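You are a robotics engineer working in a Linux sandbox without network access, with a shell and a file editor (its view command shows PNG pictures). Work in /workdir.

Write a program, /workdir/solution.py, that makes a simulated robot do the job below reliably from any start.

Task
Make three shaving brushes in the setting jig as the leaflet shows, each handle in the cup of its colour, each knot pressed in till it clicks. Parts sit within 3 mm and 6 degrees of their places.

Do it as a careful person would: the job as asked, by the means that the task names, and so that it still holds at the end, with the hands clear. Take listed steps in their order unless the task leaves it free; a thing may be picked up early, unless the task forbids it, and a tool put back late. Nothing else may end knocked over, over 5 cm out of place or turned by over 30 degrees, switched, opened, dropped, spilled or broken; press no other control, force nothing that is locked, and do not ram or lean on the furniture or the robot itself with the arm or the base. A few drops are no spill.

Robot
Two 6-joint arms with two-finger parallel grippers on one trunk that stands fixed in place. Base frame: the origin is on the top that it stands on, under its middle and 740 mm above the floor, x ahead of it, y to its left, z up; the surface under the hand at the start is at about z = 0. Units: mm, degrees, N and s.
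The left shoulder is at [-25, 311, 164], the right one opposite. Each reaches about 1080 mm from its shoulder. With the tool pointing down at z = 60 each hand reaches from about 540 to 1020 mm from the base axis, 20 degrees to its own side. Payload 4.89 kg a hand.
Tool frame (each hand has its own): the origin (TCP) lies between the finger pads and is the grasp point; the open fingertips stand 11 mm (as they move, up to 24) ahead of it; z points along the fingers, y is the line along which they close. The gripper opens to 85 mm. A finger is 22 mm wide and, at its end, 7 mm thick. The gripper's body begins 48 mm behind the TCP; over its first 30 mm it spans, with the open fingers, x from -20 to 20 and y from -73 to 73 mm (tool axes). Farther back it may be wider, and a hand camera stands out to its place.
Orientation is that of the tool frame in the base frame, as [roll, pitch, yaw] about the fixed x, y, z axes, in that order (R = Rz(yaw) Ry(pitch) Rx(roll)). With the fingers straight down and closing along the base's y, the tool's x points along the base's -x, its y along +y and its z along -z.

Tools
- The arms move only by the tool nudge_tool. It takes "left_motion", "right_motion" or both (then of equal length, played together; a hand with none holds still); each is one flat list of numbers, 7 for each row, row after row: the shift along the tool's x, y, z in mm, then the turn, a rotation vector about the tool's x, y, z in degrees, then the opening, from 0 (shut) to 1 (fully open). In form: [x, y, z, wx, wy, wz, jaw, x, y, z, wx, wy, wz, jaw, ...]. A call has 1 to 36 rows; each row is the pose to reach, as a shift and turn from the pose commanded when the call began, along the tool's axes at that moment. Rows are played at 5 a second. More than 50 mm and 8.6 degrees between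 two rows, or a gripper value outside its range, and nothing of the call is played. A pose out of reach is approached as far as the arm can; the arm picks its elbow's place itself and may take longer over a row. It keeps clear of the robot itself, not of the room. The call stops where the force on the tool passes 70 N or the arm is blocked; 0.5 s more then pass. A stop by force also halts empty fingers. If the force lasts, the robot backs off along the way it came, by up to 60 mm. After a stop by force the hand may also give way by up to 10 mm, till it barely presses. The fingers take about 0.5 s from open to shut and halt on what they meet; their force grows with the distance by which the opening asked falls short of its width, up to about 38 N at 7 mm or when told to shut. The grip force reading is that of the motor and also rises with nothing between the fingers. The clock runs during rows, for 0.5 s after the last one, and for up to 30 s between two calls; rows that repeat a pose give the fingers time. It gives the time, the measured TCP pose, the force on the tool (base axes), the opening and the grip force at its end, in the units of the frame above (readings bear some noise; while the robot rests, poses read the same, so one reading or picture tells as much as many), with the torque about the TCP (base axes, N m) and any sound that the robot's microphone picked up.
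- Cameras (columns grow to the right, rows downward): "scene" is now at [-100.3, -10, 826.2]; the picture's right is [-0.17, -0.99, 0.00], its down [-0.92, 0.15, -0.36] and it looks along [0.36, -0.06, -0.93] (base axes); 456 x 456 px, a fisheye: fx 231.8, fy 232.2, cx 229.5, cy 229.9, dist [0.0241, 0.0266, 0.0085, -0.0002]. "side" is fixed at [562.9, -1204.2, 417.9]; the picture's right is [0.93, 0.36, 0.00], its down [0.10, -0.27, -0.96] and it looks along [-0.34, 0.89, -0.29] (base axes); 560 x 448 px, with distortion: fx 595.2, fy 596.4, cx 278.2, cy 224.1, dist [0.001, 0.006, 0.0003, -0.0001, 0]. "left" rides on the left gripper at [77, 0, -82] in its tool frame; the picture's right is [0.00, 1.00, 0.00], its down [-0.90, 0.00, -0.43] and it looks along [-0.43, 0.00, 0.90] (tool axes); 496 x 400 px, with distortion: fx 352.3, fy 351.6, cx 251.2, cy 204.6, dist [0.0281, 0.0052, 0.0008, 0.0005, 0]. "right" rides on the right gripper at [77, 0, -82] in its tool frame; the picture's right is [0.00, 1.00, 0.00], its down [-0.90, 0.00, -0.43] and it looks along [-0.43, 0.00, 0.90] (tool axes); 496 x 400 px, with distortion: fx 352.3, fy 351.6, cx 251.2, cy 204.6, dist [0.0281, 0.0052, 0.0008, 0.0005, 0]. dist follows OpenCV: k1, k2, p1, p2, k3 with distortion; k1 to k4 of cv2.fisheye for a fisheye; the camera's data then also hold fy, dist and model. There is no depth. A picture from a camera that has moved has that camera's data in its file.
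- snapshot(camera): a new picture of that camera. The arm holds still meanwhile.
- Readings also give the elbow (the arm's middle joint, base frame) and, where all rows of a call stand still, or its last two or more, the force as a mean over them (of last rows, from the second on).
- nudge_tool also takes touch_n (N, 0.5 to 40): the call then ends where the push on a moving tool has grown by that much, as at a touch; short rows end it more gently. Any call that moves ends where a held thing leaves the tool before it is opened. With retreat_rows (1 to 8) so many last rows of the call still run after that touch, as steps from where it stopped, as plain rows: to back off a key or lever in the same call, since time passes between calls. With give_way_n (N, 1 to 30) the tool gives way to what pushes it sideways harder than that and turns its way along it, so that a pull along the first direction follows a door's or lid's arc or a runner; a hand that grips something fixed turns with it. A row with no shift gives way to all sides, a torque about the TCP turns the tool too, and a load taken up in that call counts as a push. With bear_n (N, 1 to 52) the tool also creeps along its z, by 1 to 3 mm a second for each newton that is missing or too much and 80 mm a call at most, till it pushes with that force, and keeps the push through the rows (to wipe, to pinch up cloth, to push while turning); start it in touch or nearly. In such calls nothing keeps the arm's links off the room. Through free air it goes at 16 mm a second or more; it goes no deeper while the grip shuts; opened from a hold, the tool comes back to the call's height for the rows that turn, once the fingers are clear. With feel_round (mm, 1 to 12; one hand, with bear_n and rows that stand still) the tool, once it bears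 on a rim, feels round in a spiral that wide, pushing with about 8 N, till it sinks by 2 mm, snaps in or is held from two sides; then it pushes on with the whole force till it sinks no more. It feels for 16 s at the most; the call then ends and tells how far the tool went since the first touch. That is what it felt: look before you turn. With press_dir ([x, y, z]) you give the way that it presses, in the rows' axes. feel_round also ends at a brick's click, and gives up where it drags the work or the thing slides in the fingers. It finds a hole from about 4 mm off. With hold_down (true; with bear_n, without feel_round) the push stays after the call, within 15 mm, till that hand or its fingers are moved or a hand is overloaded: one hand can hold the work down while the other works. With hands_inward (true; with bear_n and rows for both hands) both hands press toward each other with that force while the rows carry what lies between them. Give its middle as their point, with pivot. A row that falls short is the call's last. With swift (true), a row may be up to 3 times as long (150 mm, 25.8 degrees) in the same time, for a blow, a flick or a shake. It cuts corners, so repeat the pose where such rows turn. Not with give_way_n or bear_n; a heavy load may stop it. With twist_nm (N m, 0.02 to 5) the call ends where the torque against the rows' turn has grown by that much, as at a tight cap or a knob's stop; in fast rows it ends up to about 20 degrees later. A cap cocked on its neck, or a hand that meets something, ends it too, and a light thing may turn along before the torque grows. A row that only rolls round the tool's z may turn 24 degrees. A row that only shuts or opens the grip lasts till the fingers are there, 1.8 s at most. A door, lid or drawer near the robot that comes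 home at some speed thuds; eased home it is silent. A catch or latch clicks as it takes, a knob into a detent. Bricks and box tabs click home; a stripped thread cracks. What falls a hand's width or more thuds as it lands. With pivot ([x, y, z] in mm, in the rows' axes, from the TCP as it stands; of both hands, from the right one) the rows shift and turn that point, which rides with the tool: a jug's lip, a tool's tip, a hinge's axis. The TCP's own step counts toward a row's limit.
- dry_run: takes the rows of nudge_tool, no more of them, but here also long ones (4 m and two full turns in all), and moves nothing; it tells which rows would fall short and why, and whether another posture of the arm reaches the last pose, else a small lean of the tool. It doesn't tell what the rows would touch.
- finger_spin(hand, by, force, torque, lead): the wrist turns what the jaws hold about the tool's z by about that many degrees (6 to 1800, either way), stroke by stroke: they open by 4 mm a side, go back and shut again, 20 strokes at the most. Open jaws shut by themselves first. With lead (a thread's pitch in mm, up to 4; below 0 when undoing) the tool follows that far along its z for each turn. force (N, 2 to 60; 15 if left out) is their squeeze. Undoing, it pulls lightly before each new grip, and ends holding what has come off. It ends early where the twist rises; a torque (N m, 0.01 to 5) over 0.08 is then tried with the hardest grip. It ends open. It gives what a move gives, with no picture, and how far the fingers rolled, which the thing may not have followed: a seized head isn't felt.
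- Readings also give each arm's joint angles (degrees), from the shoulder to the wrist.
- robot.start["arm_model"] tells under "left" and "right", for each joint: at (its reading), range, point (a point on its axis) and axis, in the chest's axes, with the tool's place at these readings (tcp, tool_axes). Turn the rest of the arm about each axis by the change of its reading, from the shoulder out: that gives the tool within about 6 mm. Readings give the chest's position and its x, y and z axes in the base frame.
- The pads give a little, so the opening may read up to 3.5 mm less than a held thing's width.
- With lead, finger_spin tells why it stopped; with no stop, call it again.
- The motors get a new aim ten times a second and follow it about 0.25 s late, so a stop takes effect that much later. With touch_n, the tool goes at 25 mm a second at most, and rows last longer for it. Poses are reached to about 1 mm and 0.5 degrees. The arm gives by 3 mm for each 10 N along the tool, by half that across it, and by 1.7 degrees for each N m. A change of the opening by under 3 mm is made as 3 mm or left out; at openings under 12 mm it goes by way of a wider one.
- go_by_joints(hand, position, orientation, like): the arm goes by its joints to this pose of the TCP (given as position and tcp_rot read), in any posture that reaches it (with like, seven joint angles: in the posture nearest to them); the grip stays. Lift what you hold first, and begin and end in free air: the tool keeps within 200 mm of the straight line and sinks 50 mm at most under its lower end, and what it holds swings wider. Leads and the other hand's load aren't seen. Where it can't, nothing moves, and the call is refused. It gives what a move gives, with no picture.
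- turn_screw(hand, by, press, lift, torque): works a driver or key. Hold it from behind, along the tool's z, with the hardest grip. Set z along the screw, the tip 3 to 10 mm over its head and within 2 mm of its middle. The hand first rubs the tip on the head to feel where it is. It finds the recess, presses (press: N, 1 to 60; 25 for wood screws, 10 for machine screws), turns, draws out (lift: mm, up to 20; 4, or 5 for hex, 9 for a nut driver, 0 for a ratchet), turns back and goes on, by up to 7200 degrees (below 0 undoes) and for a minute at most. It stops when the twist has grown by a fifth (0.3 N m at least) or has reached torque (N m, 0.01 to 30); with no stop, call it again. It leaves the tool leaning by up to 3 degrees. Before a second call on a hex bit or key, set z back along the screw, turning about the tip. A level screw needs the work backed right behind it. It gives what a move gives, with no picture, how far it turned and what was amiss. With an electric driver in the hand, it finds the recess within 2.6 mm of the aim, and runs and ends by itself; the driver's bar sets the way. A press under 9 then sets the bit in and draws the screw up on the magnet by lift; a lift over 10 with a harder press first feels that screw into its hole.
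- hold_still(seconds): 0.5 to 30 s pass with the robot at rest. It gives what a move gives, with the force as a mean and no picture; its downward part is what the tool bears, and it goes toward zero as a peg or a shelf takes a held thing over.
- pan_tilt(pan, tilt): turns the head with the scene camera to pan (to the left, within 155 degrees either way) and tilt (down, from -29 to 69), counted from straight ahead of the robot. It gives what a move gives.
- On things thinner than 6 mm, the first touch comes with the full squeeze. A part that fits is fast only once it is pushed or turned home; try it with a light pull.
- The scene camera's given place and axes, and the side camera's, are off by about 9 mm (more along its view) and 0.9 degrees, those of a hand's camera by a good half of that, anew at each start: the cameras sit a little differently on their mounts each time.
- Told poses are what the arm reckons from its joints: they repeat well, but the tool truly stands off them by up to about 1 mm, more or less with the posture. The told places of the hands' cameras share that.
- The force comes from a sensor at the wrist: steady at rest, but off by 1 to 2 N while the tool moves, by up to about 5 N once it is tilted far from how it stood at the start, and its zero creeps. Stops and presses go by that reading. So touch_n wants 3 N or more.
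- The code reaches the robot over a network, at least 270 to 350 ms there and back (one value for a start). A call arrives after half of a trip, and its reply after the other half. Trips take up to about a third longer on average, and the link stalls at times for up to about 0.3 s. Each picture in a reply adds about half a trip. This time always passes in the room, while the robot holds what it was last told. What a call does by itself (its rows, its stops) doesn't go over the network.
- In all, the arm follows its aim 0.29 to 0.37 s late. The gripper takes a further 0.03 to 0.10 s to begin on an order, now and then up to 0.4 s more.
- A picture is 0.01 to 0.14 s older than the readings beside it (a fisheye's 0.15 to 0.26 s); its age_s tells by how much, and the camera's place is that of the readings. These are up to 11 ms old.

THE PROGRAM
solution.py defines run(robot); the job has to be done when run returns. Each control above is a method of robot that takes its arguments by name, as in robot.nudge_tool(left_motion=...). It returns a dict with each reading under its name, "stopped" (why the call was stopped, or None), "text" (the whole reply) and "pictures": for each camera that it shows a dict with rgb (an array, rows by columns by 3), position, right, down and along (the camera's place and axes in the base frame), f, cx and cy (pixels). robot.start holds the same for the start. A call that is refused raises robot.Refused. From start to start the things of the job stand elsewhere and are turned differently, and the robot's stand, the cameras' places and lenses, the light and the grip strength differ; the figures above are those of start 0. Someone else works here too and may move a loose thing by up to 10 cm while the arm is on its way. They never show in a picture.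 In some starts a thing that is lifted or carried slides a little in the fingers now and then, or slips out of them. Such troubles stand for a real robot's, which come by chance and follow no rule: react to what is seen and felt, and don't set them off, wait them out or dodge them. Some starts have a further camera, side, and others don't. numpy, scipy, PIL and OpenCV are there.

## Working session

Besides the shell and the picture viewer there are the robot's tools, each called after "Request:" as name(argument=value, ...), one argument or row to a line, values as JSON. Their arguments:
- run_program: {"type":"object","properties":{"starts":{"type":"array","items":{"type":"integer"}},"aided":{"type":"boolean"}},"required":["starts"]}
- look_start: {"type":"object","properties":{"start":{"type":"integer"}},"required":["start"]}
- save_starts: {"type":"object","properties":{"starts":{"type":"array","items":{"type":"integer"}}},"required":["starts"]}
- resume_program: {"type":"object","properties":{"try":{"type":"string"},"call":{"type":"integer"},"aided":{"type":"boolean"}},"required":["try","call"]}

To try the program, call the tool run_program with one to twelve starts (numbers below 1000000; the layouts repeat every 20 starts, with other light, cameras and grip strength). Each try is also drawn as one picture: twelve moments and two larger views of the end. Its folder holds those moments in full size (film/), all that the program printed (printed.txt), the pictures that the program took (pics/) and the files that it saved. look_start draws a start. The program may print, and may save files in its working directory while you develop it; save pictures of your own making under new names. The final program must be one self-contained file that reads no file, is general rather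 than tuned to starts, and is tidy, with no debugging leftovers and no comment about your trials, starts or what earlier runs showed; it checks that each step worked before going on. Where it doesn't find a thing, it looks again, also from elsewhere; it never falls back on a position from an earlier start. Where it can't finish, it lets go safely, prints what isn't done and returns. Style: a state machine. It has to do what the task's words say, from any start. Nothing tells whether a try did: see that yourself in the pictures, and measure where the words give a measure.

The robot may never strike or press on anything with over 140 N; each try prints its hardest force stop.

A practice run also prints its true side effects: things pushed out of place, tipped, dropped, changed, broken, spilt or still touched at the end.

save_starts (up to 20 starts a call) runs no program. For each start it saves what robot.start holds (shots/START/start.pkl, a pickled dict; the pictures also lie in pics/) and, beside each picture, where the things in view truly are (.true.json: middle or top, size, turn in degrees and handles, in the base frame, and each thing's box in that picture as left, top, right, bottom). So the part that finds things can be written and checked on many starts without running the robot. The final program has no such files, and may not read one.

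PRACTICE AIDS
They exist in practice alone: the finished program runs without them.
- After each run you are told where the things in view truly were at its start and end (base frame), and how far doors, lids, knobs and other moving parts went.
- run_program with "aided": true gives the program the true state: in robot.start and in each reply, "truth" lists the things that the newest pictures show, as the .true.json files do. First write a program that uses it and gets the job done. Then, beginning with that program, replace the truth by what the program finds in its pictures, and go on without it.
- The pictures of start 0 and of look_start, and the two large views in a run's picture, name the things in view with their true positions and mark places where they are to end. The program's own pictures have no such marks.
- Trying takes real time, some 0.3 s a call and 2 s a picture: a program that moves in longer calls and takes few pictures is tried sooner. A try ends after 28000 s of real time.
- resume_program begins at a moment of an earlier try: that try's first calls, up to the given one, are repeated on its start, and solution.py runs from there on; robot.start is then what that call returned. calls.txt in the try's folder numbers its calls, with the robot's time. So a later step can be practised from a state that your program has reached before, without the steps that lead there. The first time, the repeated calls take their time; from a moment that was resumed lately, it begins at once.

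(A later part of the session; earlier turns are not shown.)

```bash
cd /workdir && ls && cat mk.sh && wc -l src/*.py && cat src/a_geometry.py
```

```text
__pycache__
dev
e1.py
e2.py
e3.py
e4.py
e5.py
geo.py
lib.py
mk.sh
mont.py
pics
runs
shots
show.py
solution.py
src
st.py
st2.py
start0
summ.py
t1.py
v
#!/bin/bash
# ./mk.sh [dev [hookfile]] builds solution.py
cd /workdir; cat src/a_geometry.py src/b_sight.py src/c_hand.py src/d_job.py > solution.py
[ "$1" = dev ] && cat src/z_dev.py $2 >> solution.py
python -m py_compile solution.py
  161 src/a_geometry.py
  276 src/b_sight.py
  142 src/c_hand.py
  584 src/d_job.py
   58 src/z_dev.py
 1221 total
from dataclasses import dataclass
from functools import cached_property
from itertools import combinations, product

import cv2
import numpy as np
from scipy.optimize import least_squares
from scipy.spatial.distance import cdist
from scipy.spatial.transform import Rotation

UP = np.array([0.0, 0.0, 1.0])
FLAT = np.array([1.0, 1.0, 0.0])


def unit(v):
    return v / np.maximum(np.linalg.norm(v, axis=-1, keepdims=True), 1e-9)


def turn(vector):
    """The matrix of a rotation vector in degrees."""
    return Rotation.from_rotvec(vector, degrees=True).as_matrix()


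def angle(a, b):
    return np.degrees(np.arccos(np.clip(a @ b, -1, 1)))


def swing(a, b):
    """The least rotation that takes direction a to direction b."""
    return turn(unit(np.cross(a, b)) * angle(a, b))


def turn_between(first, second):
    """The rotation vector from one rotation to another, in the first one's axes."""
    return Rotation.from_matrix(first.T @ second).as_rotvec(degrees=True)


def apart(a, b):
    """The distance between points as seen from above."""
    return np.linalg.norm((a - b)[..., :2], axis=-1)


def level(point, height):
    return point * FLAT + height * UP


def yaw_of(direction):
    return np.degrees(np.arctan2(direction[1], direction[0]))


def heading(yaw):
    return np.array([np.cos(np.radians(yaw)), np.sin(np.radians(yaw)), 0.0])


def across(axis):
    """Two unit vectors at right angles to the axis and to each other."""
    a = unit(np.cross([0.0, 1.0, 0.0] if abs(axis[1]) < 0.9 else [1.0, 0.0, 0.0], axis))
    return a, np.cross(axis, a)


def circle(axis, count):
    a, b = across(axis)
    t = np.linspace(0, 2 * np.pi, count, endpoint=False)[:, None]
    return np.cos(t) * a + np.sin(t) * b


@dataclass
class Pose:
    """A round part's place: the middle of its lower face, and its axis."""
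    foot: np.ndarray
    axis: np.ndarray

    def at(self, height):
        return self.foot + height * self.axis

    def out_of(self, position, rotation):
        """In the base frame, if this pose is given in the frame at that position and rotation."""
        return Pose(position + rotation @ self.foot, rotation @ self.axis)

    def into(self, position, rotation):
        return Pose((self.foot - position) @ rotation, self.axis @ rotation)

    @property
    def tilt(self):
        return angle(self.axis, UP)


class Shape:
    """A body of revolution; its outer profile, bore and sharp rims are lists of (radius, height)."""

    def __init__(self, outer, bore, rims):
        self.outer, self.bore, self.rims = np.array(outer, float), np.array(bore, float), rims
        self.radius, self.height = self.outer.max(0)

    def surface(self, pose):
        """Points spread over the body's outside."""
        heights = np.linspace(0, self.height, int(self.height / 8) + 2)
        radii = np.interp(heights, self.outer[:, 1], self.outer[:, 0])
        rings = [pose.at(h) + r * circle(pose.axis, 16) for r, h in zip(radii, heights)]
        return np.vstack([*rings, pose.foot, pose.at(self.height)])

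    def hides(self, pose, points, eye):
        """Which of the points the body hides from the eye."""
        steps = np.r_[np.arange(0.8, 8, 0.8), np.arange(8, 80, 1.5)]
        rays = points[:, None] - pose.foot + unit(eye - points)[:, None] * steps[:, None]
        h = rays @ pose.axis
        r = np.sqrt(np.maximum((rays ** 2).sum(-1) - h * h, 0))
        outer = np.interp(h, self.outer[:, 1], self.outer[:, 0])
        bore = np.interp(h, self.bore[:, 1], self.bore[:, 0], left=-1)
        return ((h > 0.35) & (h < self.height - 0.35) & (r < outer - 0.35) & (r > bore + 0.35)).any(1)

    def outline(self, pose, eye, step=2.0):
        """Points and tangents of the edges that the eye sees: rims, bends on the horizon, and flanks."""
        points, tangents = [], []
        slopes = np.diff(self.outer[:, 0]) / np.diff(self.outer[:, 1])
        bends = [(r, h, pair) for (r, h), pair in zip(self.outer[1:], zip(slopes, slopes[1:])) if (r, h) not in self.rims]
        for r, h, pair in [(r, h, None) for r, h in self.rims] + bends:
            spokes = circle(pose.axis, int(2 * np.pi * r / step))
            if pair:
                below, above = (((spokes - s * pose.axis) * (eye - pose.at(h) - r * spokes)).sum(1) for s in pair)
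                spokes = spokes[below * above < 0]
            points.append(pose.at(h) + r * spokes)
            tangents.append(np.cross(pose.axis, spokes))
        eye_h = (eye - pose.foot) @ pose.axis
        sight = eye - pose.at(eye_h)
        toward, eye_r = unit(sight), max(np.linalg.norm(sight), 1e-6)
        aside = np.cross(pose.axis, toward)
        for (r0, h0), h1, slope in zip(self.outer, self.outer[1:, 1], slopes):
            h = np.arange(h0 + step / 2, h1, step)[:, None]
            r = r0 + slope * (h - h0)
            cos = (r0 + slope * (eye_h - h0)) / eye_r
            for side in (-aside, aside) if abs(cos) < 1 else ():
                spoke = cos * toward + np.sqrt(1 - cos * cos) * side
                points.append(pose.at(h) + r * spoke)
                tangents.append(np.tile(unit(pose.axis + slope * spoke), (len(h), 1)))
        points, tangents = np.vstack(points), np.vstack(tangents)
        seen = ~self.hides(pose, points, eye)
        return points[seen], tangents[seen]

    def cover(self, pose, eye):
        """Points on lines of sight that meet the body, and on those that just miss it."""
        middle = pose.at(self.height / 2)
        a, b = across(unit(middle - eye))
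        steps = np.linspace(-1, 1, 27) * (np.hypot(self.radius, self.height / 2) + 6)
        grid = middle + steps[:, None, None] * a + steps[:, None] * b
        behind = grid + 40 * unit(grid - eye)
        met = self.hides(pose, behind.reshape(-1, 3), eye).reshape(grid.shape[:2])
        near = cv2.dilate(met.astype(np.uint8), np.ones((5, 5))) > 0
        return grid[met], grid[near & ~met]


PITCH = 80.0    # from one cup of the jig to the next
CUP = Shape([(23.4, 0), (23.4, 12)], [(18, 0), (18, 10.5), (19.5, 12)],
            [(23.4, 0), (23.4, 12), (18, 0), (18, 10.5)])
HANDLE = Shape([(16, 0), (17, 1.1), (17, 11), (14.8, 24), (17, 41), (17, 44), (13.9, 44.01), (13.9, 53.9), (12.85, 55)],
               [(10.25, 44), (10.25, 54), (11.35, 55)],
               [(17, 1.1), (17, 44), (12.85, 55), (11.35, 55), (10.25, 54)])
COLLAR = Shape([(16.9, 0), (16.9, 10)], [(14.4, 0), (14.4, 10)], [(16.9, 0), (16.9, 10), (14.4, 0), (14.4, 10)])
KNOT = Shape([(10.2, 0), (10.2, 22), (16, 44), (17.5, 54), (15.5, 60), (10, 64.5), (3, 66)], [(0, 70)],
             [(10.2, 0), (10.2, 22)])
PLUG = Shape([(9, 0), (9.85, 0.9), (9.85, 21), (15, 40)], [(0, 70)], [(9.85, 0.9)])
```

```bash
cd /workdir && cat src/b_sight.py
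```

```text
def ramp(x, low, high):
    return np.clip((x - low) / (high - low), 0, 1)


def sample(image, pixels):
    """The image's values at rows of pixel positions; zero outside it."""
    return cv2.remap(image, np.asarray(pixels, np.float32), None, cv2.INTER_LINEAR)


def lattice(*ranges):
    """Moves (shift, then turn) on a grid, from up to six (half width, step) pairs."""
    axes = [np.arange(-(half // step), half // step + 1) * step for half, step in ranges]
    return np.array(list(product(*axes, *[[0.0]] * (6 - len(axes)))))


def moved(pose, move, pivot):
    """The pose after a shift and a turn about the point of its axis at the pivot's height."""
    axis = turn(move[3:]) @ pose.axis
    return Pose(pose.at(pivot) + move[:3] - pivot * axis, axis)


class View:
    """A picture of the hand's camera, with the colour and edge maps that are read from it."""

    def __init__(self, picture, mount, screens=()):
        """Screens are clouds of points, such as a finger's corners, behind which nothing is looked for."""
        self.picture = picture
        self.correct(mount)
        self.clear = np.ones(picture["rgb"].shape[:2], np.float32)
        for points in screens:
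            cv2.fillConvexPoly(self.clear, cv2.convexHull(self.project(points).astype(np.int32)), 0)

    def correct(self, mount):
        """Applies the shift and turn by which the camera sits off its told place."""
        told = np.column_stack([self.picture[name] for name in ("right", "down", "along")])
        self.eye = self.picture["position"] + told @ mount[:3]
        self.axes = told @ turn(mount[3:])

    def project(self, points):
        local = (points - self.eye) @ self.axes
        x, y = (local[..., i] / np.maximum(local[..., 2], 1.0) for i in (0, 1))
        k1, k2, p1, p2, k3 = self.picture["dist"]
        r2 = np.minimum(x * x + y * y, 2.0)
        gain = 1 + r2 * (k1 + r2 * (k2 + r2 * k3))
        u = x * gain + 2 * p1 * x * y + p2 * (r2 + 2 * x * x)
        v = y * gain + 2 * p2 * x * y + p1 * (r2 + 2 * y * y)
        return np.stack([self.picture["f"] * u + self.picture["cx"], self.picture["fy"] * v + self.picture["cy"]], -1)

    def scale(self, point):
        """Pixels to the millimetre at that point."""
        return self.picture["f"] / max((point - self.eye) @ self.axes[:, 2], 30.0)

    def shows(self, shape, pose):
        """The share of the body's outline that lies in the picture, clear of the fingers."""
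        return sample(self.clear, self.project(shape.outline(pose, self.eye, 4)[0])[None]).mean()

    def normals(self, points, tangents):
        along = unit(self.project(points + 0.2 * tangents) - self.project(points))
        return along[:, ::-1] * [-1, 1]

    @cached_property
    def tints(self):
        """Lightness, redness and yellowness against the board, which is the picture's large warm area."""
        r, g, b = cv2.split(np.log(cv2.GaussianBlur(self.picture["rgb"].astype(np.float32), (0, 0), 1.0) + 6))
        tints = np.dstack([(r + g + b) / 3, r - g, g - b])
        low, high = np.percentile(r - b, [60, 90])
        return tints - np.median(tints[(r - b >= low) & (r - b <= high)], axis=0)

    @cached_property
    def cues(self):
        """For each material, how much each pixel looks like it, from 0 to 1."""
        light, red, yellow = cv2.split(self.tints)
        grey = np.log(self.picture["rgb"].astype(np.float32).mean(2) + 6)
        grain = cv2.medianBlur(cv2.blur(np.abs(grey - cv2.medianBlur(grey, 5)), (3, 3)), 5)
        grain = cv2.morphologyEx(grain, cv2.MORPH_OPEN, np.ones((7, 7)))
        cues = {
            "red": ramp(red - yellow, 0.25, 0.45) * ramp(red, 0.05, 0.2),
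            "green": ramp(yellow - red, 0.15, 0.35) * ramp(-red, 0.15, 0.3),
            "black": ramp(-light, 0.25, 0.7) * ramp(-np.abs(red), -0.35, -0.2) * ramp(-yellow, -0.25, -0.1),
            "brass": ramp(yellow, 0.12, 0.3) * ramp(yellow - red, 0.05, 0.2) * ramp(red, -0.15, -0.05),
        }
        cues["bristle"] = ramp(grain, 0.02, 0.05) * (1 - np.maximum(cues["red"], cues["green"]))
        return {name: cue * self.clear for name, cue in cues.items()}

    @cached_property
    def edges(self):
        """The colour gradient's strength, and its direction as a doubled angle of that length."""
        image = cv2.GaussianBlur(np.sqrt(self.picture["rgb"].astype(np.float32) / 255), (0, 0), 0.8)
        image += 1.5 * (image - image.mean(2, keepdims=True))
        gx, gy = cv2.Sobel(image, -1, 1, 0) / 8, cv2.Sobel(image, -1, 0, 1) / 8
        maps = [gx * gx + gy * gy, gx * gx - gy * gy, 2 * gx * gy]
        return np.dstack([m.sum(2) * self.clear for m in maps])

    @cached_property
    def lines(self):
        """The edges' directions, of length 1 wherever the edge is distinct."""
        return self.edges[..., 1:] / (self.edges[..., :1] + 0.025 ** 2)


def doubled(normals):
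    x, y = normals.T
    return np.column_stack([x * x - y * y, 2 * x * y])


@dataclass
class Match:
    """A pose, and how well the picture's edges and the material's colour agree with it."""
    pose: Pose
    edges: float
    material: float

    @property
    def score(self):
        return 2 * self.edges + self.material


def best(matches):
    return max(matches, key=lambda match: match.score, default=None)


def search(view, shape, cue, pose, moves, pivot=0.0, blur=0.8, most=3):
    """The best few matches among the moves of a pose, no two of them close together."""
    centre, turns = pose.at(pivot), turn(moves[:, 3:]).transpose(0, 2, 1)

    def read(image, points):
        return sample(image, view.project((points - centre) @ turns + centre + moves[:, None, :3]))

    points, tangents = shape.outline(pose, view.eye, 3)
    inside, outside = shape.cover(pose, view.eye)
    lines = cv2.GaussianBlur(view.lines, (0, 0), max(blur * view.scale(centre), 0.3))
    edges = (read(lines, points) * doubled(view.normals(points, tangents))).sum(2).mean(1)
    material = read(view.cues[cue], inside[::2]).mean(1) - read(view.cues[cue], outside[::2]).mean(1)
    matches, left = [], np.argsort(-2 * edges - material)
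    while len(left) and len(matches) < most:
        k = left[0]
        matches.append(Match(moved(pose, moves[k], pivot), edges[k], material[k]))
        left = left[np.linalg.norm(moves[left] - moves[k], axis=1) > 3]
    return matches


def rate(view, shape, cue, pose):
    return search(view, shape, cue, pose, np.zeros((1, 6)), blur=0)[0]


def edge_offsets(view, pixels, normals, reach):
    """How far along each normal the nearest strong edge lies, and how distinct it is."""
    steps = np.arange(-reach - 1, reach + 1.01, 0.5)
    edges = sample(view.edges, pixels[:, None] + steps[:, None] * normals[:, None])
    strength = np.sqrt(np.maximum((edges[..., 1:] * doubled(normals)[:, None]).sum(2), 0))
    before, here, after = strength[:, :-2], strength[:, 1:-1], strength[:, 2:]
    peaks = here * (here >= before) * (here > after)
    pick = np.arange(len(peaks)), (peaks * np.exp(-0.7 * (steps[1:-1] / reach) ** 2)).argmax(1)
    bend = np.minimum(before[pick] - 2 * here[pick] + after[pick], -1e-9)
    offsets = steps[1:-1][pick[1]] + 0.25 * np.clip((before[pick] - after[pick]) / bend, -1, 1)
    return offsets, peaks[pick] ** 2 / (peaks[pick] ** 2 + 0.03 ** 2)


def fit(views, shape, pose, slack, pivot=0.0, expected=None):
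    """Draws the outline onto the views' edges; the rows of slack are the likely moves from the expected pose."""
    expected = expected or pose
    gone = np.r_[pose.at(pivot) - expected.at(pivot), np.degrees(np.cross(expected.axis, pose.axis))]
    amounts = np.linalg.lstsq(slack.T, gone, rcond=None)[0]
    for reach in (2.0, 1.5, 1.0, 0.7, 0.7):
        pose = moved(expected, amounts @ slack, pivot)
        slopes, offsets, weights, widths = [], [], [], []
        for view in views:
            points, tangents = shape.outline(pose, view.eye)
            pixels, normals = view.project(points), view.normals(points, tangents)
            width = max(reach * view.scale(pose.foot), 1.5)
            offset, weight = edge_offsets(view, pixels, normals, width)
            shifts = slack[:, None, :3] + np.cross(np.radians(slack[:, None, 3:]), points - pose.at(pivot))
            slopes.append(((view.project(points + 0.01 * shifts) - pixels) * normals).sum(2).T * 100)
            offsets.append(offset)
            weights.append(weight * 60 / len(points))
            widths.append(np.full(len(points), width / 3))
        slopes, offsets, weights, widths = map(np.concatenate, (slopes, offsets, weights, widths))
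        step = np.zeros(len(slack))
        for _ in range(4):
            weighted = slopes.T * weights / (1 + ((offsets - slopes @ step) / widths) ** 2)
            step = np.linalg.solve(weighted @ slopes + np.eye(len(slack)), weighted @ offsets - amounts)
        amounts = amounts + step
    return moved(expected, amounts @ slack, pivot)


def patches(view, cue, height, most=10):
    """The middles of the clearest patches of a material, as points at that height."""
    steps = np.arange(-500, 500, 4.0)
    plane = view.eye * FLAT + height * UP + steps[:, None, None] * heading(0) + steps[:, None] * heading(90)
    density = cv2.GaussianBlur(sample(view.cues[cue], view.project(plane)), (0, 0), 3)
    peaks = (density >= cv2.dilate(density, np.ones((11, 11)))) & (density > 0.03)
    return plane[peaks][np.argsort(-density[peaks])[:most]]


MOUTH = 10.0
SLIDE = np.eye(6)[:2] * 10
SHIFT = np.eye(6)[:3] * 10
SLIDE_AND_YAW = np.eye(6)[[0, 1, 5]] * 10
FREE = np.eye(6) * 10


def rests(shape, point, lying):
    """The poses in which a body can rest with its middle over a point of a level surface."""
    if not lying:
        return [Pose(point, UP)]
    rise = 0.16 if shape is KNOT else 0.0
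    axes = [unit(heading(yaw) + rise * UP) for yaw in range(0, 360, 20)]
    return [Pose(point + shape.outer[1, 0] * UP - shape.height / 2 * axis * FLAT, axis) for axis in axes]


def turned(shape, pose):
    """Poses that are easily taken for that of a lying body: turned a little, or end for end."""
    return [moved(pose, np.r_[0, 0, 0, 0, 0, end + yaw], shape.height / 2) for end in (0, 180) for yaw in range(-12, 13, 4)]


def leaning(shape, pose, tilts):
    """Poses with the same middle that lean by these angles to all sides."""
    axes = [turn(tilt * heading(yaw)) @ UP for tilt in tilts for yaw in range(0, 360, 30 if tilt < 40 else 15)]
    return [Pose(pose.at(shape.height / 2) - shape.height / 2 * axis, axis) for axis in axes]


def locate(view, shape, cue, poses, reach, slack=None):
    """The best match near any of the poses; without a slack, on their level."""
    moves = lattice(*[(reach, 1.5 if reach < 12 else 2.0)] * 2)
    rough = sorted((match for pose in poses for match in search(view, shape, cue, pose, moves)), key=lambda m: -m.score)
    if slack is None:
        slack = SLIDE if rough[0].pose.tilt < 1 else SLIDE_AND_YAW
    return best(rate(view, shape, cue, fit([view], shape, match.pose, slack, shape.height / 2)) for match in rough[:3])


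def agreed(views, shape, cue, pose):
    """The worst of the views' matches with a pose."""
    return min((rate(view, shape, cue, pose) for view in views), key=lambda match: match.score)


def triangulate(views, shape, cue, poses):
    """The match of a body near one of the poses, at the height and tilt that suit two views."""
    first = locate(views[0], shape, cue, poses, 10).pose
    sight = np.r_[unit(views[0].eye - first.at(shape.height / 2)), 0, 0, 0]
    moves = (np.arange(-14, 25, 2.0)[:, None, None] * sight + lattice((1, 1), (1, 1))).reshape(-1, 6)
    return best(agreed(views, shape, cue, fit(views, shape, rough.pose, FREE, shape.height / 2))
                for rough in search(views[1], shape, cue, first, moves))


def centre_of_rings(view, point, radii, reach=3.0):
    """The place near the point, on its level, round which the picture is most evenly ringed between two radii."""
    image = np.sqrt(view.picture["rgb"].astype(np.float32))
    rings = np.arange(*radii, 0.3)[:, None, None] * circle(UP, 36)
    for width in (reach, reach / 5):
        centres = point + lattice((width, width / 6), (width, width / 6))[:, :3]
        pixels = view.project(centres[:, None, None] + rings)
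        steps = np.diff(sample(image, pixels.reshape(-1, 36, 2)).reshape(len(centres), -1, 36, 3), axis=1)
        steps /= np.sqrt((steps ** 2).sum(3, keepdims=True) + 0.15)
        evenness = (steps.mean(2) ** 2).sum(2).mean(1)
        point = centres[evenness.argmax()]
    return point, evenness.max()


def adjust(sightings, mount, feet):
    """Solves (view, cup's number, pixel of its mouth) for the camera's mount and the feet of cups on one level."""
    def unpack(x):
        return x[:6], np.column_stack([x[7:].reshape(-1, 2), np.full(len(feet), x[6])])

    def misses(x):
        mount, feet = unpack(x)
        for view in {view for view, _, _ in sightings}:
            view.correct(mount)
        pixels = [view.project(feet[k] + MOUTH * UP) - pixel for view, k, pixel in sightings]
        span = max(apart(*pair) for pair in combinations(feet, 2))
        return np.r_[np.ravel(pixels), mount[:3] / 20, mount[3:] / 2, 5 * (span - 2 * PITCH)]

    x = np.r_[mount, feet[:, 2].mean(), feet[:, :2].ravel()]
    for loss in ("linear", "soft_l1"):
        x = least_squares(misses, x, loss=loss, f_scale=0.7).x
    return *unpack(x), np.percentile(np.abs(misses(x)), 80)
```

```bash
cd /workdir && cat src/c_hand.py
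```

```text
DOWN = np.diag([-1.0, 1.0, -1.0])
CAMERA = np.array([77.0, 0.0, -82.0])
SIGHT = unit(np.array([-0.43, 0.0, 0.9]))
WIDE, HELD = 85.0, 34.0
BODY = [((-20, -73, -78), (20, 73, -48)), ((45, -25, -112), (102, 25, -70)),
        ((-62, -35, -118), (-20, 35, -72)), ((-45, -45, -170), (45, 45, -78)), ((-65, -65, -310), (65, 65, -170))]


class Trouble(Exception):
    """Something went otherwise than planned."""


def attitude(yaw, lean=0.0, roll=0.0):
    """The tool pointing down, with the wrist leaning toward the heading and the camera on the other side."""
    return turn(yaw * UP) @ turn([roll, 0, 0]) @ turn([0, lean, 0]) @ DOWN


def opening_for(width):
    return min(width + 18, WIDE)


def fingertip(opening):
    """How far the fingertips stand ahead of the TCP."""
    return np.interp(opening, [0, 34, 64, 85], [24, 23, 18, 11])


def finger_boxes(least, most):
    """Boxes, in the tool frame, that hold the fingers at any opening between the two."""
    return [((-11, side * least / 2, -60), (11, side * (most / 2 + width), fingertip(least) - back))
            for side in (-1, 1) for width, back in ((8, 0), (13, 10), (38, 42))]


def corners(box):
    return np.array(list(product(*zip(*box))), float)


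def clearance(boxes, position, rotation, points):
    """The least distance from the points to boxes that ride with the tool."""
    boxes = np.array(boxes, float)
    local = (points - position) @ rotation
    beyond = np.abs(local[:, None] - boxes.mean(1)) - np.abs(boxes[:, 1] - boxes[:, 0]) / 2
    return np.linalg.norm(np.maximum(beyond, 0), axis=2).min()


def extremes(boxes, position, rotation):
    return position + np.vstack([corners(box) for box in boxes]) @ rotation.T


def lowest(boxes, position, rotation):
    return extremes(boxes, position, rotation)[:, 2].min()


class Hand:
    """One arm, moved to poses in the base frame, and the camera that rides on it."""

    def __init__(self, robot, side):
        start = robot.start
        self.robot, self.side = robot, side
        self.read(start)
        self.aim, self.aim_rotation, self.opening = self.position, self.rotation, min(self.gap, WIDE)
        self.base = (start["chest position"] + np.array(start["arm_model"][side]["point"][0]) @ start["chest axes"]) * FLAT
        self.mount = np.zeros(6)    # how the camera sits off its told place
        self.offsets = []           # how the camera's told places differ from what the tool's readings imply
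        self.clicks = 0

    def read(self, reply):
        self.position = np.array(reply[f"{self.side}_position"], float)
        self.rotation = Rotation.from_euler("xyz", reply[f"{self.side}_tcp_rot"], degrees=True).as_matrix()
        self.force = np.array(reply[f"{self.side}_ft_force"], float)
        self.gap = reply[f"{self.side}_finger_gap"]

    def rows(self, position, rotation, pace):
        shift = (position - self.aim) @ self.aim_rotation
        spin = turn_between(self.aim_rotation, rotation)
        count = int(max(np.linalg.norm(shift) / pace, np.linalg.norm(spin) / 7) + 1)
        return [[*shift * k / count, *spin * k / count, self.opening / WIDE] for k in range(1, count + 1)]

    def motion(self, rows):
        return {f"{self.side}_motion": [float(x) for row in rows for x in row]}

    def within_reach(self, position):
        """The position, moved out if it is too near the arm's base for a hand that points down."""
        outward = (position - self.base) * FLAT
        return level(self.base + unit(outward) * max(np.linalg.norm(outward), 255), position[2])

    def reaches(self, positions, rotation):
        rows = [self.rows(position, rotation, 45)[-1] for position in positions]
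        return self.robot.dry_run(**self.motion(rows))["text"].startswith("every row")

    def move(self, position=None, rotation=None, opening=None, pace=45.0, rest=1, **options):
        """Goes straight to the pose at that many millimetres a row; tells whether a touch ended the move."""
        position = self.aim if position is None else position
        rotation = self.aim_rotation if rotation is None else rotation
        self.opening = self.opening if opening is None else opening
        while True:
            rows = self.rows(position, rotation, pace)
            rows += rows[-1:] * rest
            reply = self.robot.nudge_tool(**self.motion(rows[:36]), **options)
            self.read(reply)
            self.clicks += "heard: snap" in reply["text"]
            if reply["stopped"]:
                self.aim, self.aim_rotation = self.position, self.rotation
                if "as much as was asked" in reply["stopped"]:
                    return True
                raise Trouble(reply["stopped"])
            last = np.array(rows[:36][-1])
            self.aim, self.aim_rotation = self.aim + self.aim_rotation @ last[:3], self.aim_rotation @ turn(last[3:6])
            if len(rows) <= 36:
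                break
        if np.linalg.norm(self.force) < 4:
            self.follow_readings()
        return False

    def follow_readings(self):
        """Keeps the reckoned aim from drifting off the measured pose; a move that fell far short is a trouble."""
        short = np.linalg.norm(self.position - self.aim)
        share = 0.3 if short < 3 else 1.0
        self.aim = self.aim + share * (self.position - self.aim)
        self.aim_rotation = self.aim_rotation @ turn(share * turn_between(self.aim_rotation, self.rotation))
        if short > 10:
            raise Trouble(f"the arm fell {short:.0f} mm short")

    def open_to(self, opening):
        if abs(opening - self.opening) > 1:
            self.move(opening=opening)

    def rise_to(self, height, **options):
        if height > self.aim[2] + 1:
            self.move(level(self.aim, height), **options)

    def look(self, screens=()):
        picture = self.robot.snapshot(camera=self.side)["pictures"][self.side]
        self.offsets.append(picture["position"] - self.position - self.rotation @ CAMERA)
        picture = {**picture, "position": picture["position"] - np.median(self.offsets, axis=0)}
        fingers = [extremes([box], self.position, self.rotation) for box in finger_boxes(self.gap, self.gap)]
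        return View(picture, self.mount, [*fingers, *screens])

    def look_at(self, point, distance, rotation, screens=()):
        self.move(point - rotation @ (CAMERA + distance * SIGHT), rotation)
        return self.look(screens)
```

```bash
cd /workdir && sed -n 1,300p src/d_job.py
```

```text
@dataclass(frozen=True)
class Kind:
    """A sort of part."""
    name: str
    shape: Shape
    cue: str
    grip: float     # where on its axis it is gripped
    seat: float     # how high over the cup's floor its foot comes to sit
    rim: float      # the height of the rim that its foot has to pass
    least: float    # the lowest score of a true match, seen from close by
    material: float  # the least of its material that a true match shows

    def borne_out(self, match, least=None):
        return match.score > (least or self.least) and match.material > self.material


@dataclass(eq=False)
class Thing:
    kind: Kind
    pose: Pose
    score: float = 0.0

    @property
    def middle(self):
        return self.pose.at(self.kind.shape.height / 2)

    @property
    def surface(self):
        return self.kind.shape.surface(self.pose)


# The leaflet: the handles go into the cups of their colours, then the collars on the necks, then these knots in.
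RECIPE = {"black": "white", "red": "brown", "green": "black"}
BRISTLES = {"white": (-0.75, -0.05, -0.08), "brown": (-1.58, 0.24, 0.17), "black": (-2.1, -0.08, -0.22)}
HANDLES = {colour: Kind(f"{colour} handle", HANDLE, colour, 43, 0, 12, 1.1, 0.05) for colour in RECIPE}
BRASS = Kind("collar", COLLAR, "brass", 5, 44, 55, 1.3, -0.2)
KNOTS = {colour: Kind(f"{colour} knot", KNOT, "bristle", 57, 44, 55, 0.85, 0.3) for colour in BRISTLES}
STEPS = ([(cup, HANDLES[cup]) for cup in RECIPE] + [(cup, BRASS) for cup in RECIPE]
         + [(cup, KNOTS[RECIPE[cup]]) for cup in RECIPE])

PLATE = 12.0        # thickness of the jig's plate and of the knots' rack
STAND_OFF = 52.0    # how far beside the row of cups a part is carried and measured
LEAFLET = 200.0     # how far behind the row of cups the leaflet rises over the board's level
SLOPE = 0.72        # how far it leans back for each millimetre of height
FAIR, SURE = 1.2, 1.5   # scores of matches seen from afar
STATIONS = [(285, 0), (285, 230), (285, -230), (300, 115), (300, -115), (270, 345), (270, -345), (200, 480), (200, -480)]
# Views of the cups: how far ahead of and beside their middle, how far off, and the tool's yaw, lean and roll.
CUP_VIEWS = [(0, 0, 250, 0, 25, 0), (0, 0, 190, 70, 0, 0), (0, 0, 250, 0, 10, 20), (50, -60, 180, 0, 0, 0),
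             (-20, 0, 170, 0, 0, 0), (50, 60, 180, 0, 0, 0), (0, 0, 250, 0, 10, -20), (0, 0, 190, -70, 0, 0)]
TRIAL_SHIFTS = [(0, 0), (0, 0), (1.2, 0), (-1.2, 0), (0, 1.2), (0, -1.2), (2.4, 0), (-2.4, 0)]


def knot_kind(view, pose):
    """The knot whose bristles are nearest in colour to those at the pose, as set against the board round them."""
    around = pose.at(KNOT.height / 2) + np.arange(30, 70, 5)[:, None, None] * circle(UP, 36)
    pixels = view.project(around.reshape(-1, 3))[None]
    ground = sample(view.tints, pixels)[sample(view.clear, pixels) > 0.99]
    tints = sample(view.tints, view.project(KNOT.cover(pose, view.eye)[0])[None])[0]
    tints -= np.median(ground[ground[:, 0] >= np.median(ground[:, 0])], axis=0)
    tint = np.r_[np.percentile(tints[:, 0], 20), np.median(tints[:, 1:], axis=0)]
    return KNOTS[min(BRISTLES, key=lambda colour: np.linalg.norm((tint - BRISTLES[colour]) * [0.4, 1, 1]))]


def things_in(view, kinds, floor, on_bench):
    """The parts of these kinds that stand or lie in full view."""
    found = []
    for kind in {kind.cue: kind for kind in kinds}.values():
        shape, cue = kind.shape, kind.cue
        for spot in filter(on_bench, patches(view, cue, floor + shape.height / 2)):
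            match = locate(view, shape, cue, rests(shape, level(spot, floor), lying=False), 20)
            if match.score < 1.9:
                lying = locate(view, shape, cue, rests(shape, level(spot, floor), lying=True), 18).pose
                match = best([match, locate(view, shape, cue, turned(shape, lying), 5)])
            if kind.borne_out(match, FAIR) and view.shows(shape, match.pose) > 0.85:
                found.append(Thing(knot_kind(view, match.pose) if shape is KNOT else kind, match.pose, match.score))
    return found


def close_match(views, thing, floor):
    """The match of a part in two close views: standing on the board, unless another pose suits them clearly better."""
    shape, cue, pose = thing.kind.shape, thing.kind.cue, thing.pose
    standing = agreed(views, shape, cue, locate(views[1], shape, cue, [Pose(level(thing.middle, floor), UP)], 10).pose)
    if standing.score > 1.8:
        return standing
    near = turned(shape, pose) if pose.tilt > 60 else leaning(shape, pose, (15, 30))
    other = best(triangulate(views, shape, cue, poses) for poses in ([pose], near, leaning(shape, pose, (45, 60, 75))))
    return other if other.score > standing.score + 0.5 else standing


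def distinct(things):
    """Of things that were seen at the same place, the best matches."""
    kept = []
    for thing in sorted(things, key=lambda thing: -thing.score):
        if all(apart(thing.middle, other.middle) > 26 for other in kept):
            kept.append(thing)
    return kept


def slab(points, ends, sides, height):
    """Points on the top of a plate that reaches so far past the ends and sides of a row of points."""
    a, b = max(combinations(points, 2), key=lambda pair: apart(*pair))
    along = unit((b - a) * FLAT)
    lengths = np.linspace(-ends, apart(a, b) + ends, 40)[:, None, None]
    widths = np.linspace(-sides, sides, 11)[:, None]
    return (level(a, height) + lengths * along + widths * np.cross(UP, along)).reshape(-1, 3)


class Job:
    """The state machine. Each state is a method that returns the next state."""

    def __init__(self, robot):
        self.hand, self.other_hand = Hand(robot, "right"), Hand(robot, "left")
        self.refused = robot.Refused
        self.todo, self.undone = list(STEPS), []
        self.cups = {}          # colour: the middle of that cup's floor
        self.placed = {}        # step: the part as it sits in the jig
        self.loose = []         # the parts seen on the board
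        self.laid_out = []      # (kind, foot) of the parts as they were first seen
        self.doubted = []       # sightings that a close look did not bear out
        self.tried = []         # the tool's rotations in grasps that came to nothing
        self.clicked = set()    # the cups whose knots were heard to click
        self.thing = None       # the part in work
        self.load = None        # its pose in the tool frame while it is held
        self.width = HELD       # how wide it is between the fingers
        self.all_seen = False   # whether every part's place is known
        self.target = None      # the middle of the cup's floor as seen together with the load
        self.troubled = None    # the state in which the last trouble arose
        self.fetches = self.trials = self.troubles = 0

    def run(self):
        state = self.make_room
        while state:
            try:
                state = state()
            except (Trouble, self.refused) as trouble:
                print(f"{state.__name__}: {trouble}")
                self.troubled, self.troubles = state, self.troubles + 1
                if state == self.finish:
                    break
                state = self.recover if self.troubles < 30 else self.finish
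        for cup, kind in self.undone + self.todo:
            print(f"Not done: the {kind.name} of the brush in the {cup} cup")

    # ------------------------------------------------------------------ what is known of the bench

    @property
    def jig(self):
        return np.mean(list(self.cups.values()), axis=0)

    @property
    def floor(self):
        return self.jig[2] - PLATE

    @property
    def yaw(self):
        """The heading across the row of cups, away from the arm."""
        a, b = max(combinations(self.cups.values(), 2), key=lambda pair: apart(*pair))
        normal = np.cross(UP, b - a)
        return yaw_of(normal * np.sign(normal @ (self.jig - self.hand.base)))

    def behind_jig(self, points):
        return (points - self.jig) @ heading(self.yaw)

    def obstacles(self):
        """Points on everything that is known to stand on the board, but for the part in work."""
        plate = slab(self.cups.values(), 48, 40, self.jig[2])
        clouds = [plate[(np.abs(self.behind_jig(plate)) < 33) | (apart(plate, self.jig) > 100)]]
        clouds += [CUP.surface(Pose(foot, UP)) for foot in self.cups.values()]
        clouds += [thing.surface for thing in [*self.placed.values(), *self.loose] if thing is not self.thing]
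        rack = [foot for kind, foot in self.laid_out if kind.shape is KNOT]
        if len(rack) > 1:
            clouds.append(slab(rack, 30, 23, self.floor + PLATE))
        return np.vstack(clouds)

    def view_room(self, position, rotation):
        """By how much the camera's line of sight to the part in work misses other things."""
        line = np.linspace(self.thing.middle, position + rotation @ CAMERA, 30)
        return cdist(line[8:], self.obstacles()).min()

    def fits(self, position, rotation, width, obstacles, margin):
        """Whether the hand has room at the pose to open from that width, keeps off the leaflet, and gets there."""
        boxes = finger_boxes(width, opening_for(width)) + BODY
        way = [position - back * rotation[:, 2] for back in (70, 45, 20, 0)]
        points = np.vstack([extremes(boxes, place, rotation) for place in way])
        leaflet = max(LEAFLET, self.behind_jig(self.thing.middle) + 14) + SLOPE * (points[:, 2] - self.floor)
        return ((leaflet - self.behind_jig(points)).min() > margin
                and lowest(BODY, position, rotation) > self.floor + 8
                and all(clearance(boxes, place, rotation, obstacles) > margin for place in way[::-1])
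                and self.hand.reaches(way, rotation))

    def cruise(self, stops, rotation, height):
        """Goes over the stops at the lowest level, from that height up, at which the hand and its load are clear."""
        hand, obstacles = self.hand, self.obstacles()
        boxes = finger_boxes(hand.gap, hand.gap) + BODY
        if self.load:
            points = self.thing.kind.shape.surface(self.load)
            boxes.append((points.min(0), points.max(0)))
        spin, route = turn_between(hand.aim_rotation, rotation), [hand.aim, *stops]
        poses = [(a + k * (b - a), hand.aim_rotation @ turn(spin * min(leg + k, 1)))
                 for leg, (a, b) in enumerate(zip(route, stops))
                 for k in np.linspace(0, 1, int(max(apart(a, b), np.linalg.norm(spin)) / 15) + 2)]
        margin, pace = (8, 25) if self.load else (15, 45)
        ground = self.floor + (PLATE if self.all_seen else KNOT.height)
        while any(lowest(boxes, level(p, height), r) < ground + margin
                  or clearance(boxes, level(p, height), r, obstacles) < margin for p, r in poses):
            height += 6
        hand.rise_to(height, pace=pace, rest=0)
        for stop in stops:
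            self.check_grip()
            hand.move(level(stop, height), rotation, pace=pace, rest=0)
        self.check_grip()

    def go_to(self, position, rotation):
        self.cruise([position], rotation, max(self.hand.aim[2], position[2]))
        self.hand.move(position, rotation, pace=25)

    @property
    def gripping(self):
        return abs(self.hand.gap - self.width) < 4.5

    def check_grip(self):
        if self.load and not self.gripping:
            raise Trouble(f"the {self.thing.kind.name} is not in the grip")

    # ------------------------------------------------------------------ states: getting ready

    def make_room(self):
        for hand in (self.other_hand, self.hand):
            hand.rise_to(330)
        self.other_hand.move(self.other_hand.base + [360, -220, 330], attitude(0))
        self.hand.open_to(WIDE)
        return self.find_jig

    def find_jig(self):
        cups = {}
        for x, y in STATIONS:
            view = self.hand.look_at(self.hand.base + [x, y, 0], 360, attitude(0, 20))
            for colour in RECIPE.keys() - cups.keys():
                match = best(locate(view, CUP, colour, [Pose(level(spot, 20), UP)], 24)
                             for spot in patches(view, colour, 20))
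                if match and match.edges > 0.6 and match.score > FAIR:
                    cups[colour] = match.pose.foot
            if len(cups) == len(RECIPE):
                self.cups = cups
                return self.calibrate
        raise Trouble("the jig is not to be found")

    def calibrate(self):
        """Looks at the cups from all sides, and solves for their places and for how the camera sits on the hand."""
        middle, colours, feet = self.jig, list(self.cups), np.array(list(self.cups.values()))
        self.cups, mount = {}, self.hand.mount
        views = [self.hand.look_at(middle + [x, y, CUP.height], distance, attitude(*angles))
                 for x, y, distance, *angles in CUP_VIEWS]
        for reach, depths in ((21, (0.92, 0.96, 1, 1.04, 1.08)), (0, [1]), (0, [1])):
            sightings = []
            for view, (k, colour) in product(views, enumerate(colours)):
                guesses = [Pose(view.eye + (feet[k] - view.eye) * depth, UP) for depth in depths]
                match = locate(view, CUP, colour, guesses, reach, SHIFT)
                if match.edges > 0.5 and view.shows(CUP, match.pose) > 0.95:
                    sightings.append((view, k, view.project(match.pose.at(MOUTH))))
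            if len(sightings) < 2 * len(views):
                raise Trouble("the cups are not seen well")
            mount, feet, error = adjust(sightings, mount, feet)
        if error > 1.0:
            raise Trouble("the views of the cups do not agree")
        self.hand.mount, self.cups = mount, dict(zip(colours, feet))
        return self.survey

    # ------------------------------------------------------------------ states: fetching a part

    def survey(self):
        """Looks over the board, from one station after another, until every part that is still loose is seen."""
        hand, wanted = self.hand, [kind for _, kind in self.todo + self.undone]
        hand.rise_to(self.floor + 190)
        hand.open_to(WIDE)
        stations = [hand.base + [x, y, self.floor] for x, y in STATIONS]
        stations[:3] = sorted(stations[:3], key=lambda station: apart(station, hand.aim))
        self.loose, self.thing, sure, missing = [], None, [], []
        for station in stations:
            view = hand.look_at(station, 350, attitude(0, 20), [thing.surface for thing in self.placed.values()])
            seen = things_in(view, wanted, self.floor, lambda spot: self.behind_jig(spot) < LEAFLET + 15)
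            self.loose = distinct(self.loose + list(filter(self.believes, seen)))
            sure = [thing for thing in self.loose if thing.score > SURE]
            missing = [kind for kind in wanted if sum(thing.kind == kind for thing in sure) < wanted.count(kind)]
            if not missing:
                break
        self.all_seen = not missing
        self.loose = [thing for thing in self.loose if thing in sure or thing.kind.cue in {kind.cue for kind in missing}]
        self.laid_out = self.laid_out or [(thing.kind, thing.pose.foot) for thing in sure]
        return self.look_in_seat if wanted[0] in missing else self.choose

    def believes(self, thing):
        """A sighting is not believed on a cup, or where a close look has just belied it."""
        return (all(apart(thing.middle, foot) > CUP.radius for foot in self.cups.values())
                and all(apart(thing.middle, other.middle) > 20 for other in self.doubted if other.kind == thing.kind))

    def look_in_seat(self):
        """A part that is nowhere on the board may have dropped into its place."""
```

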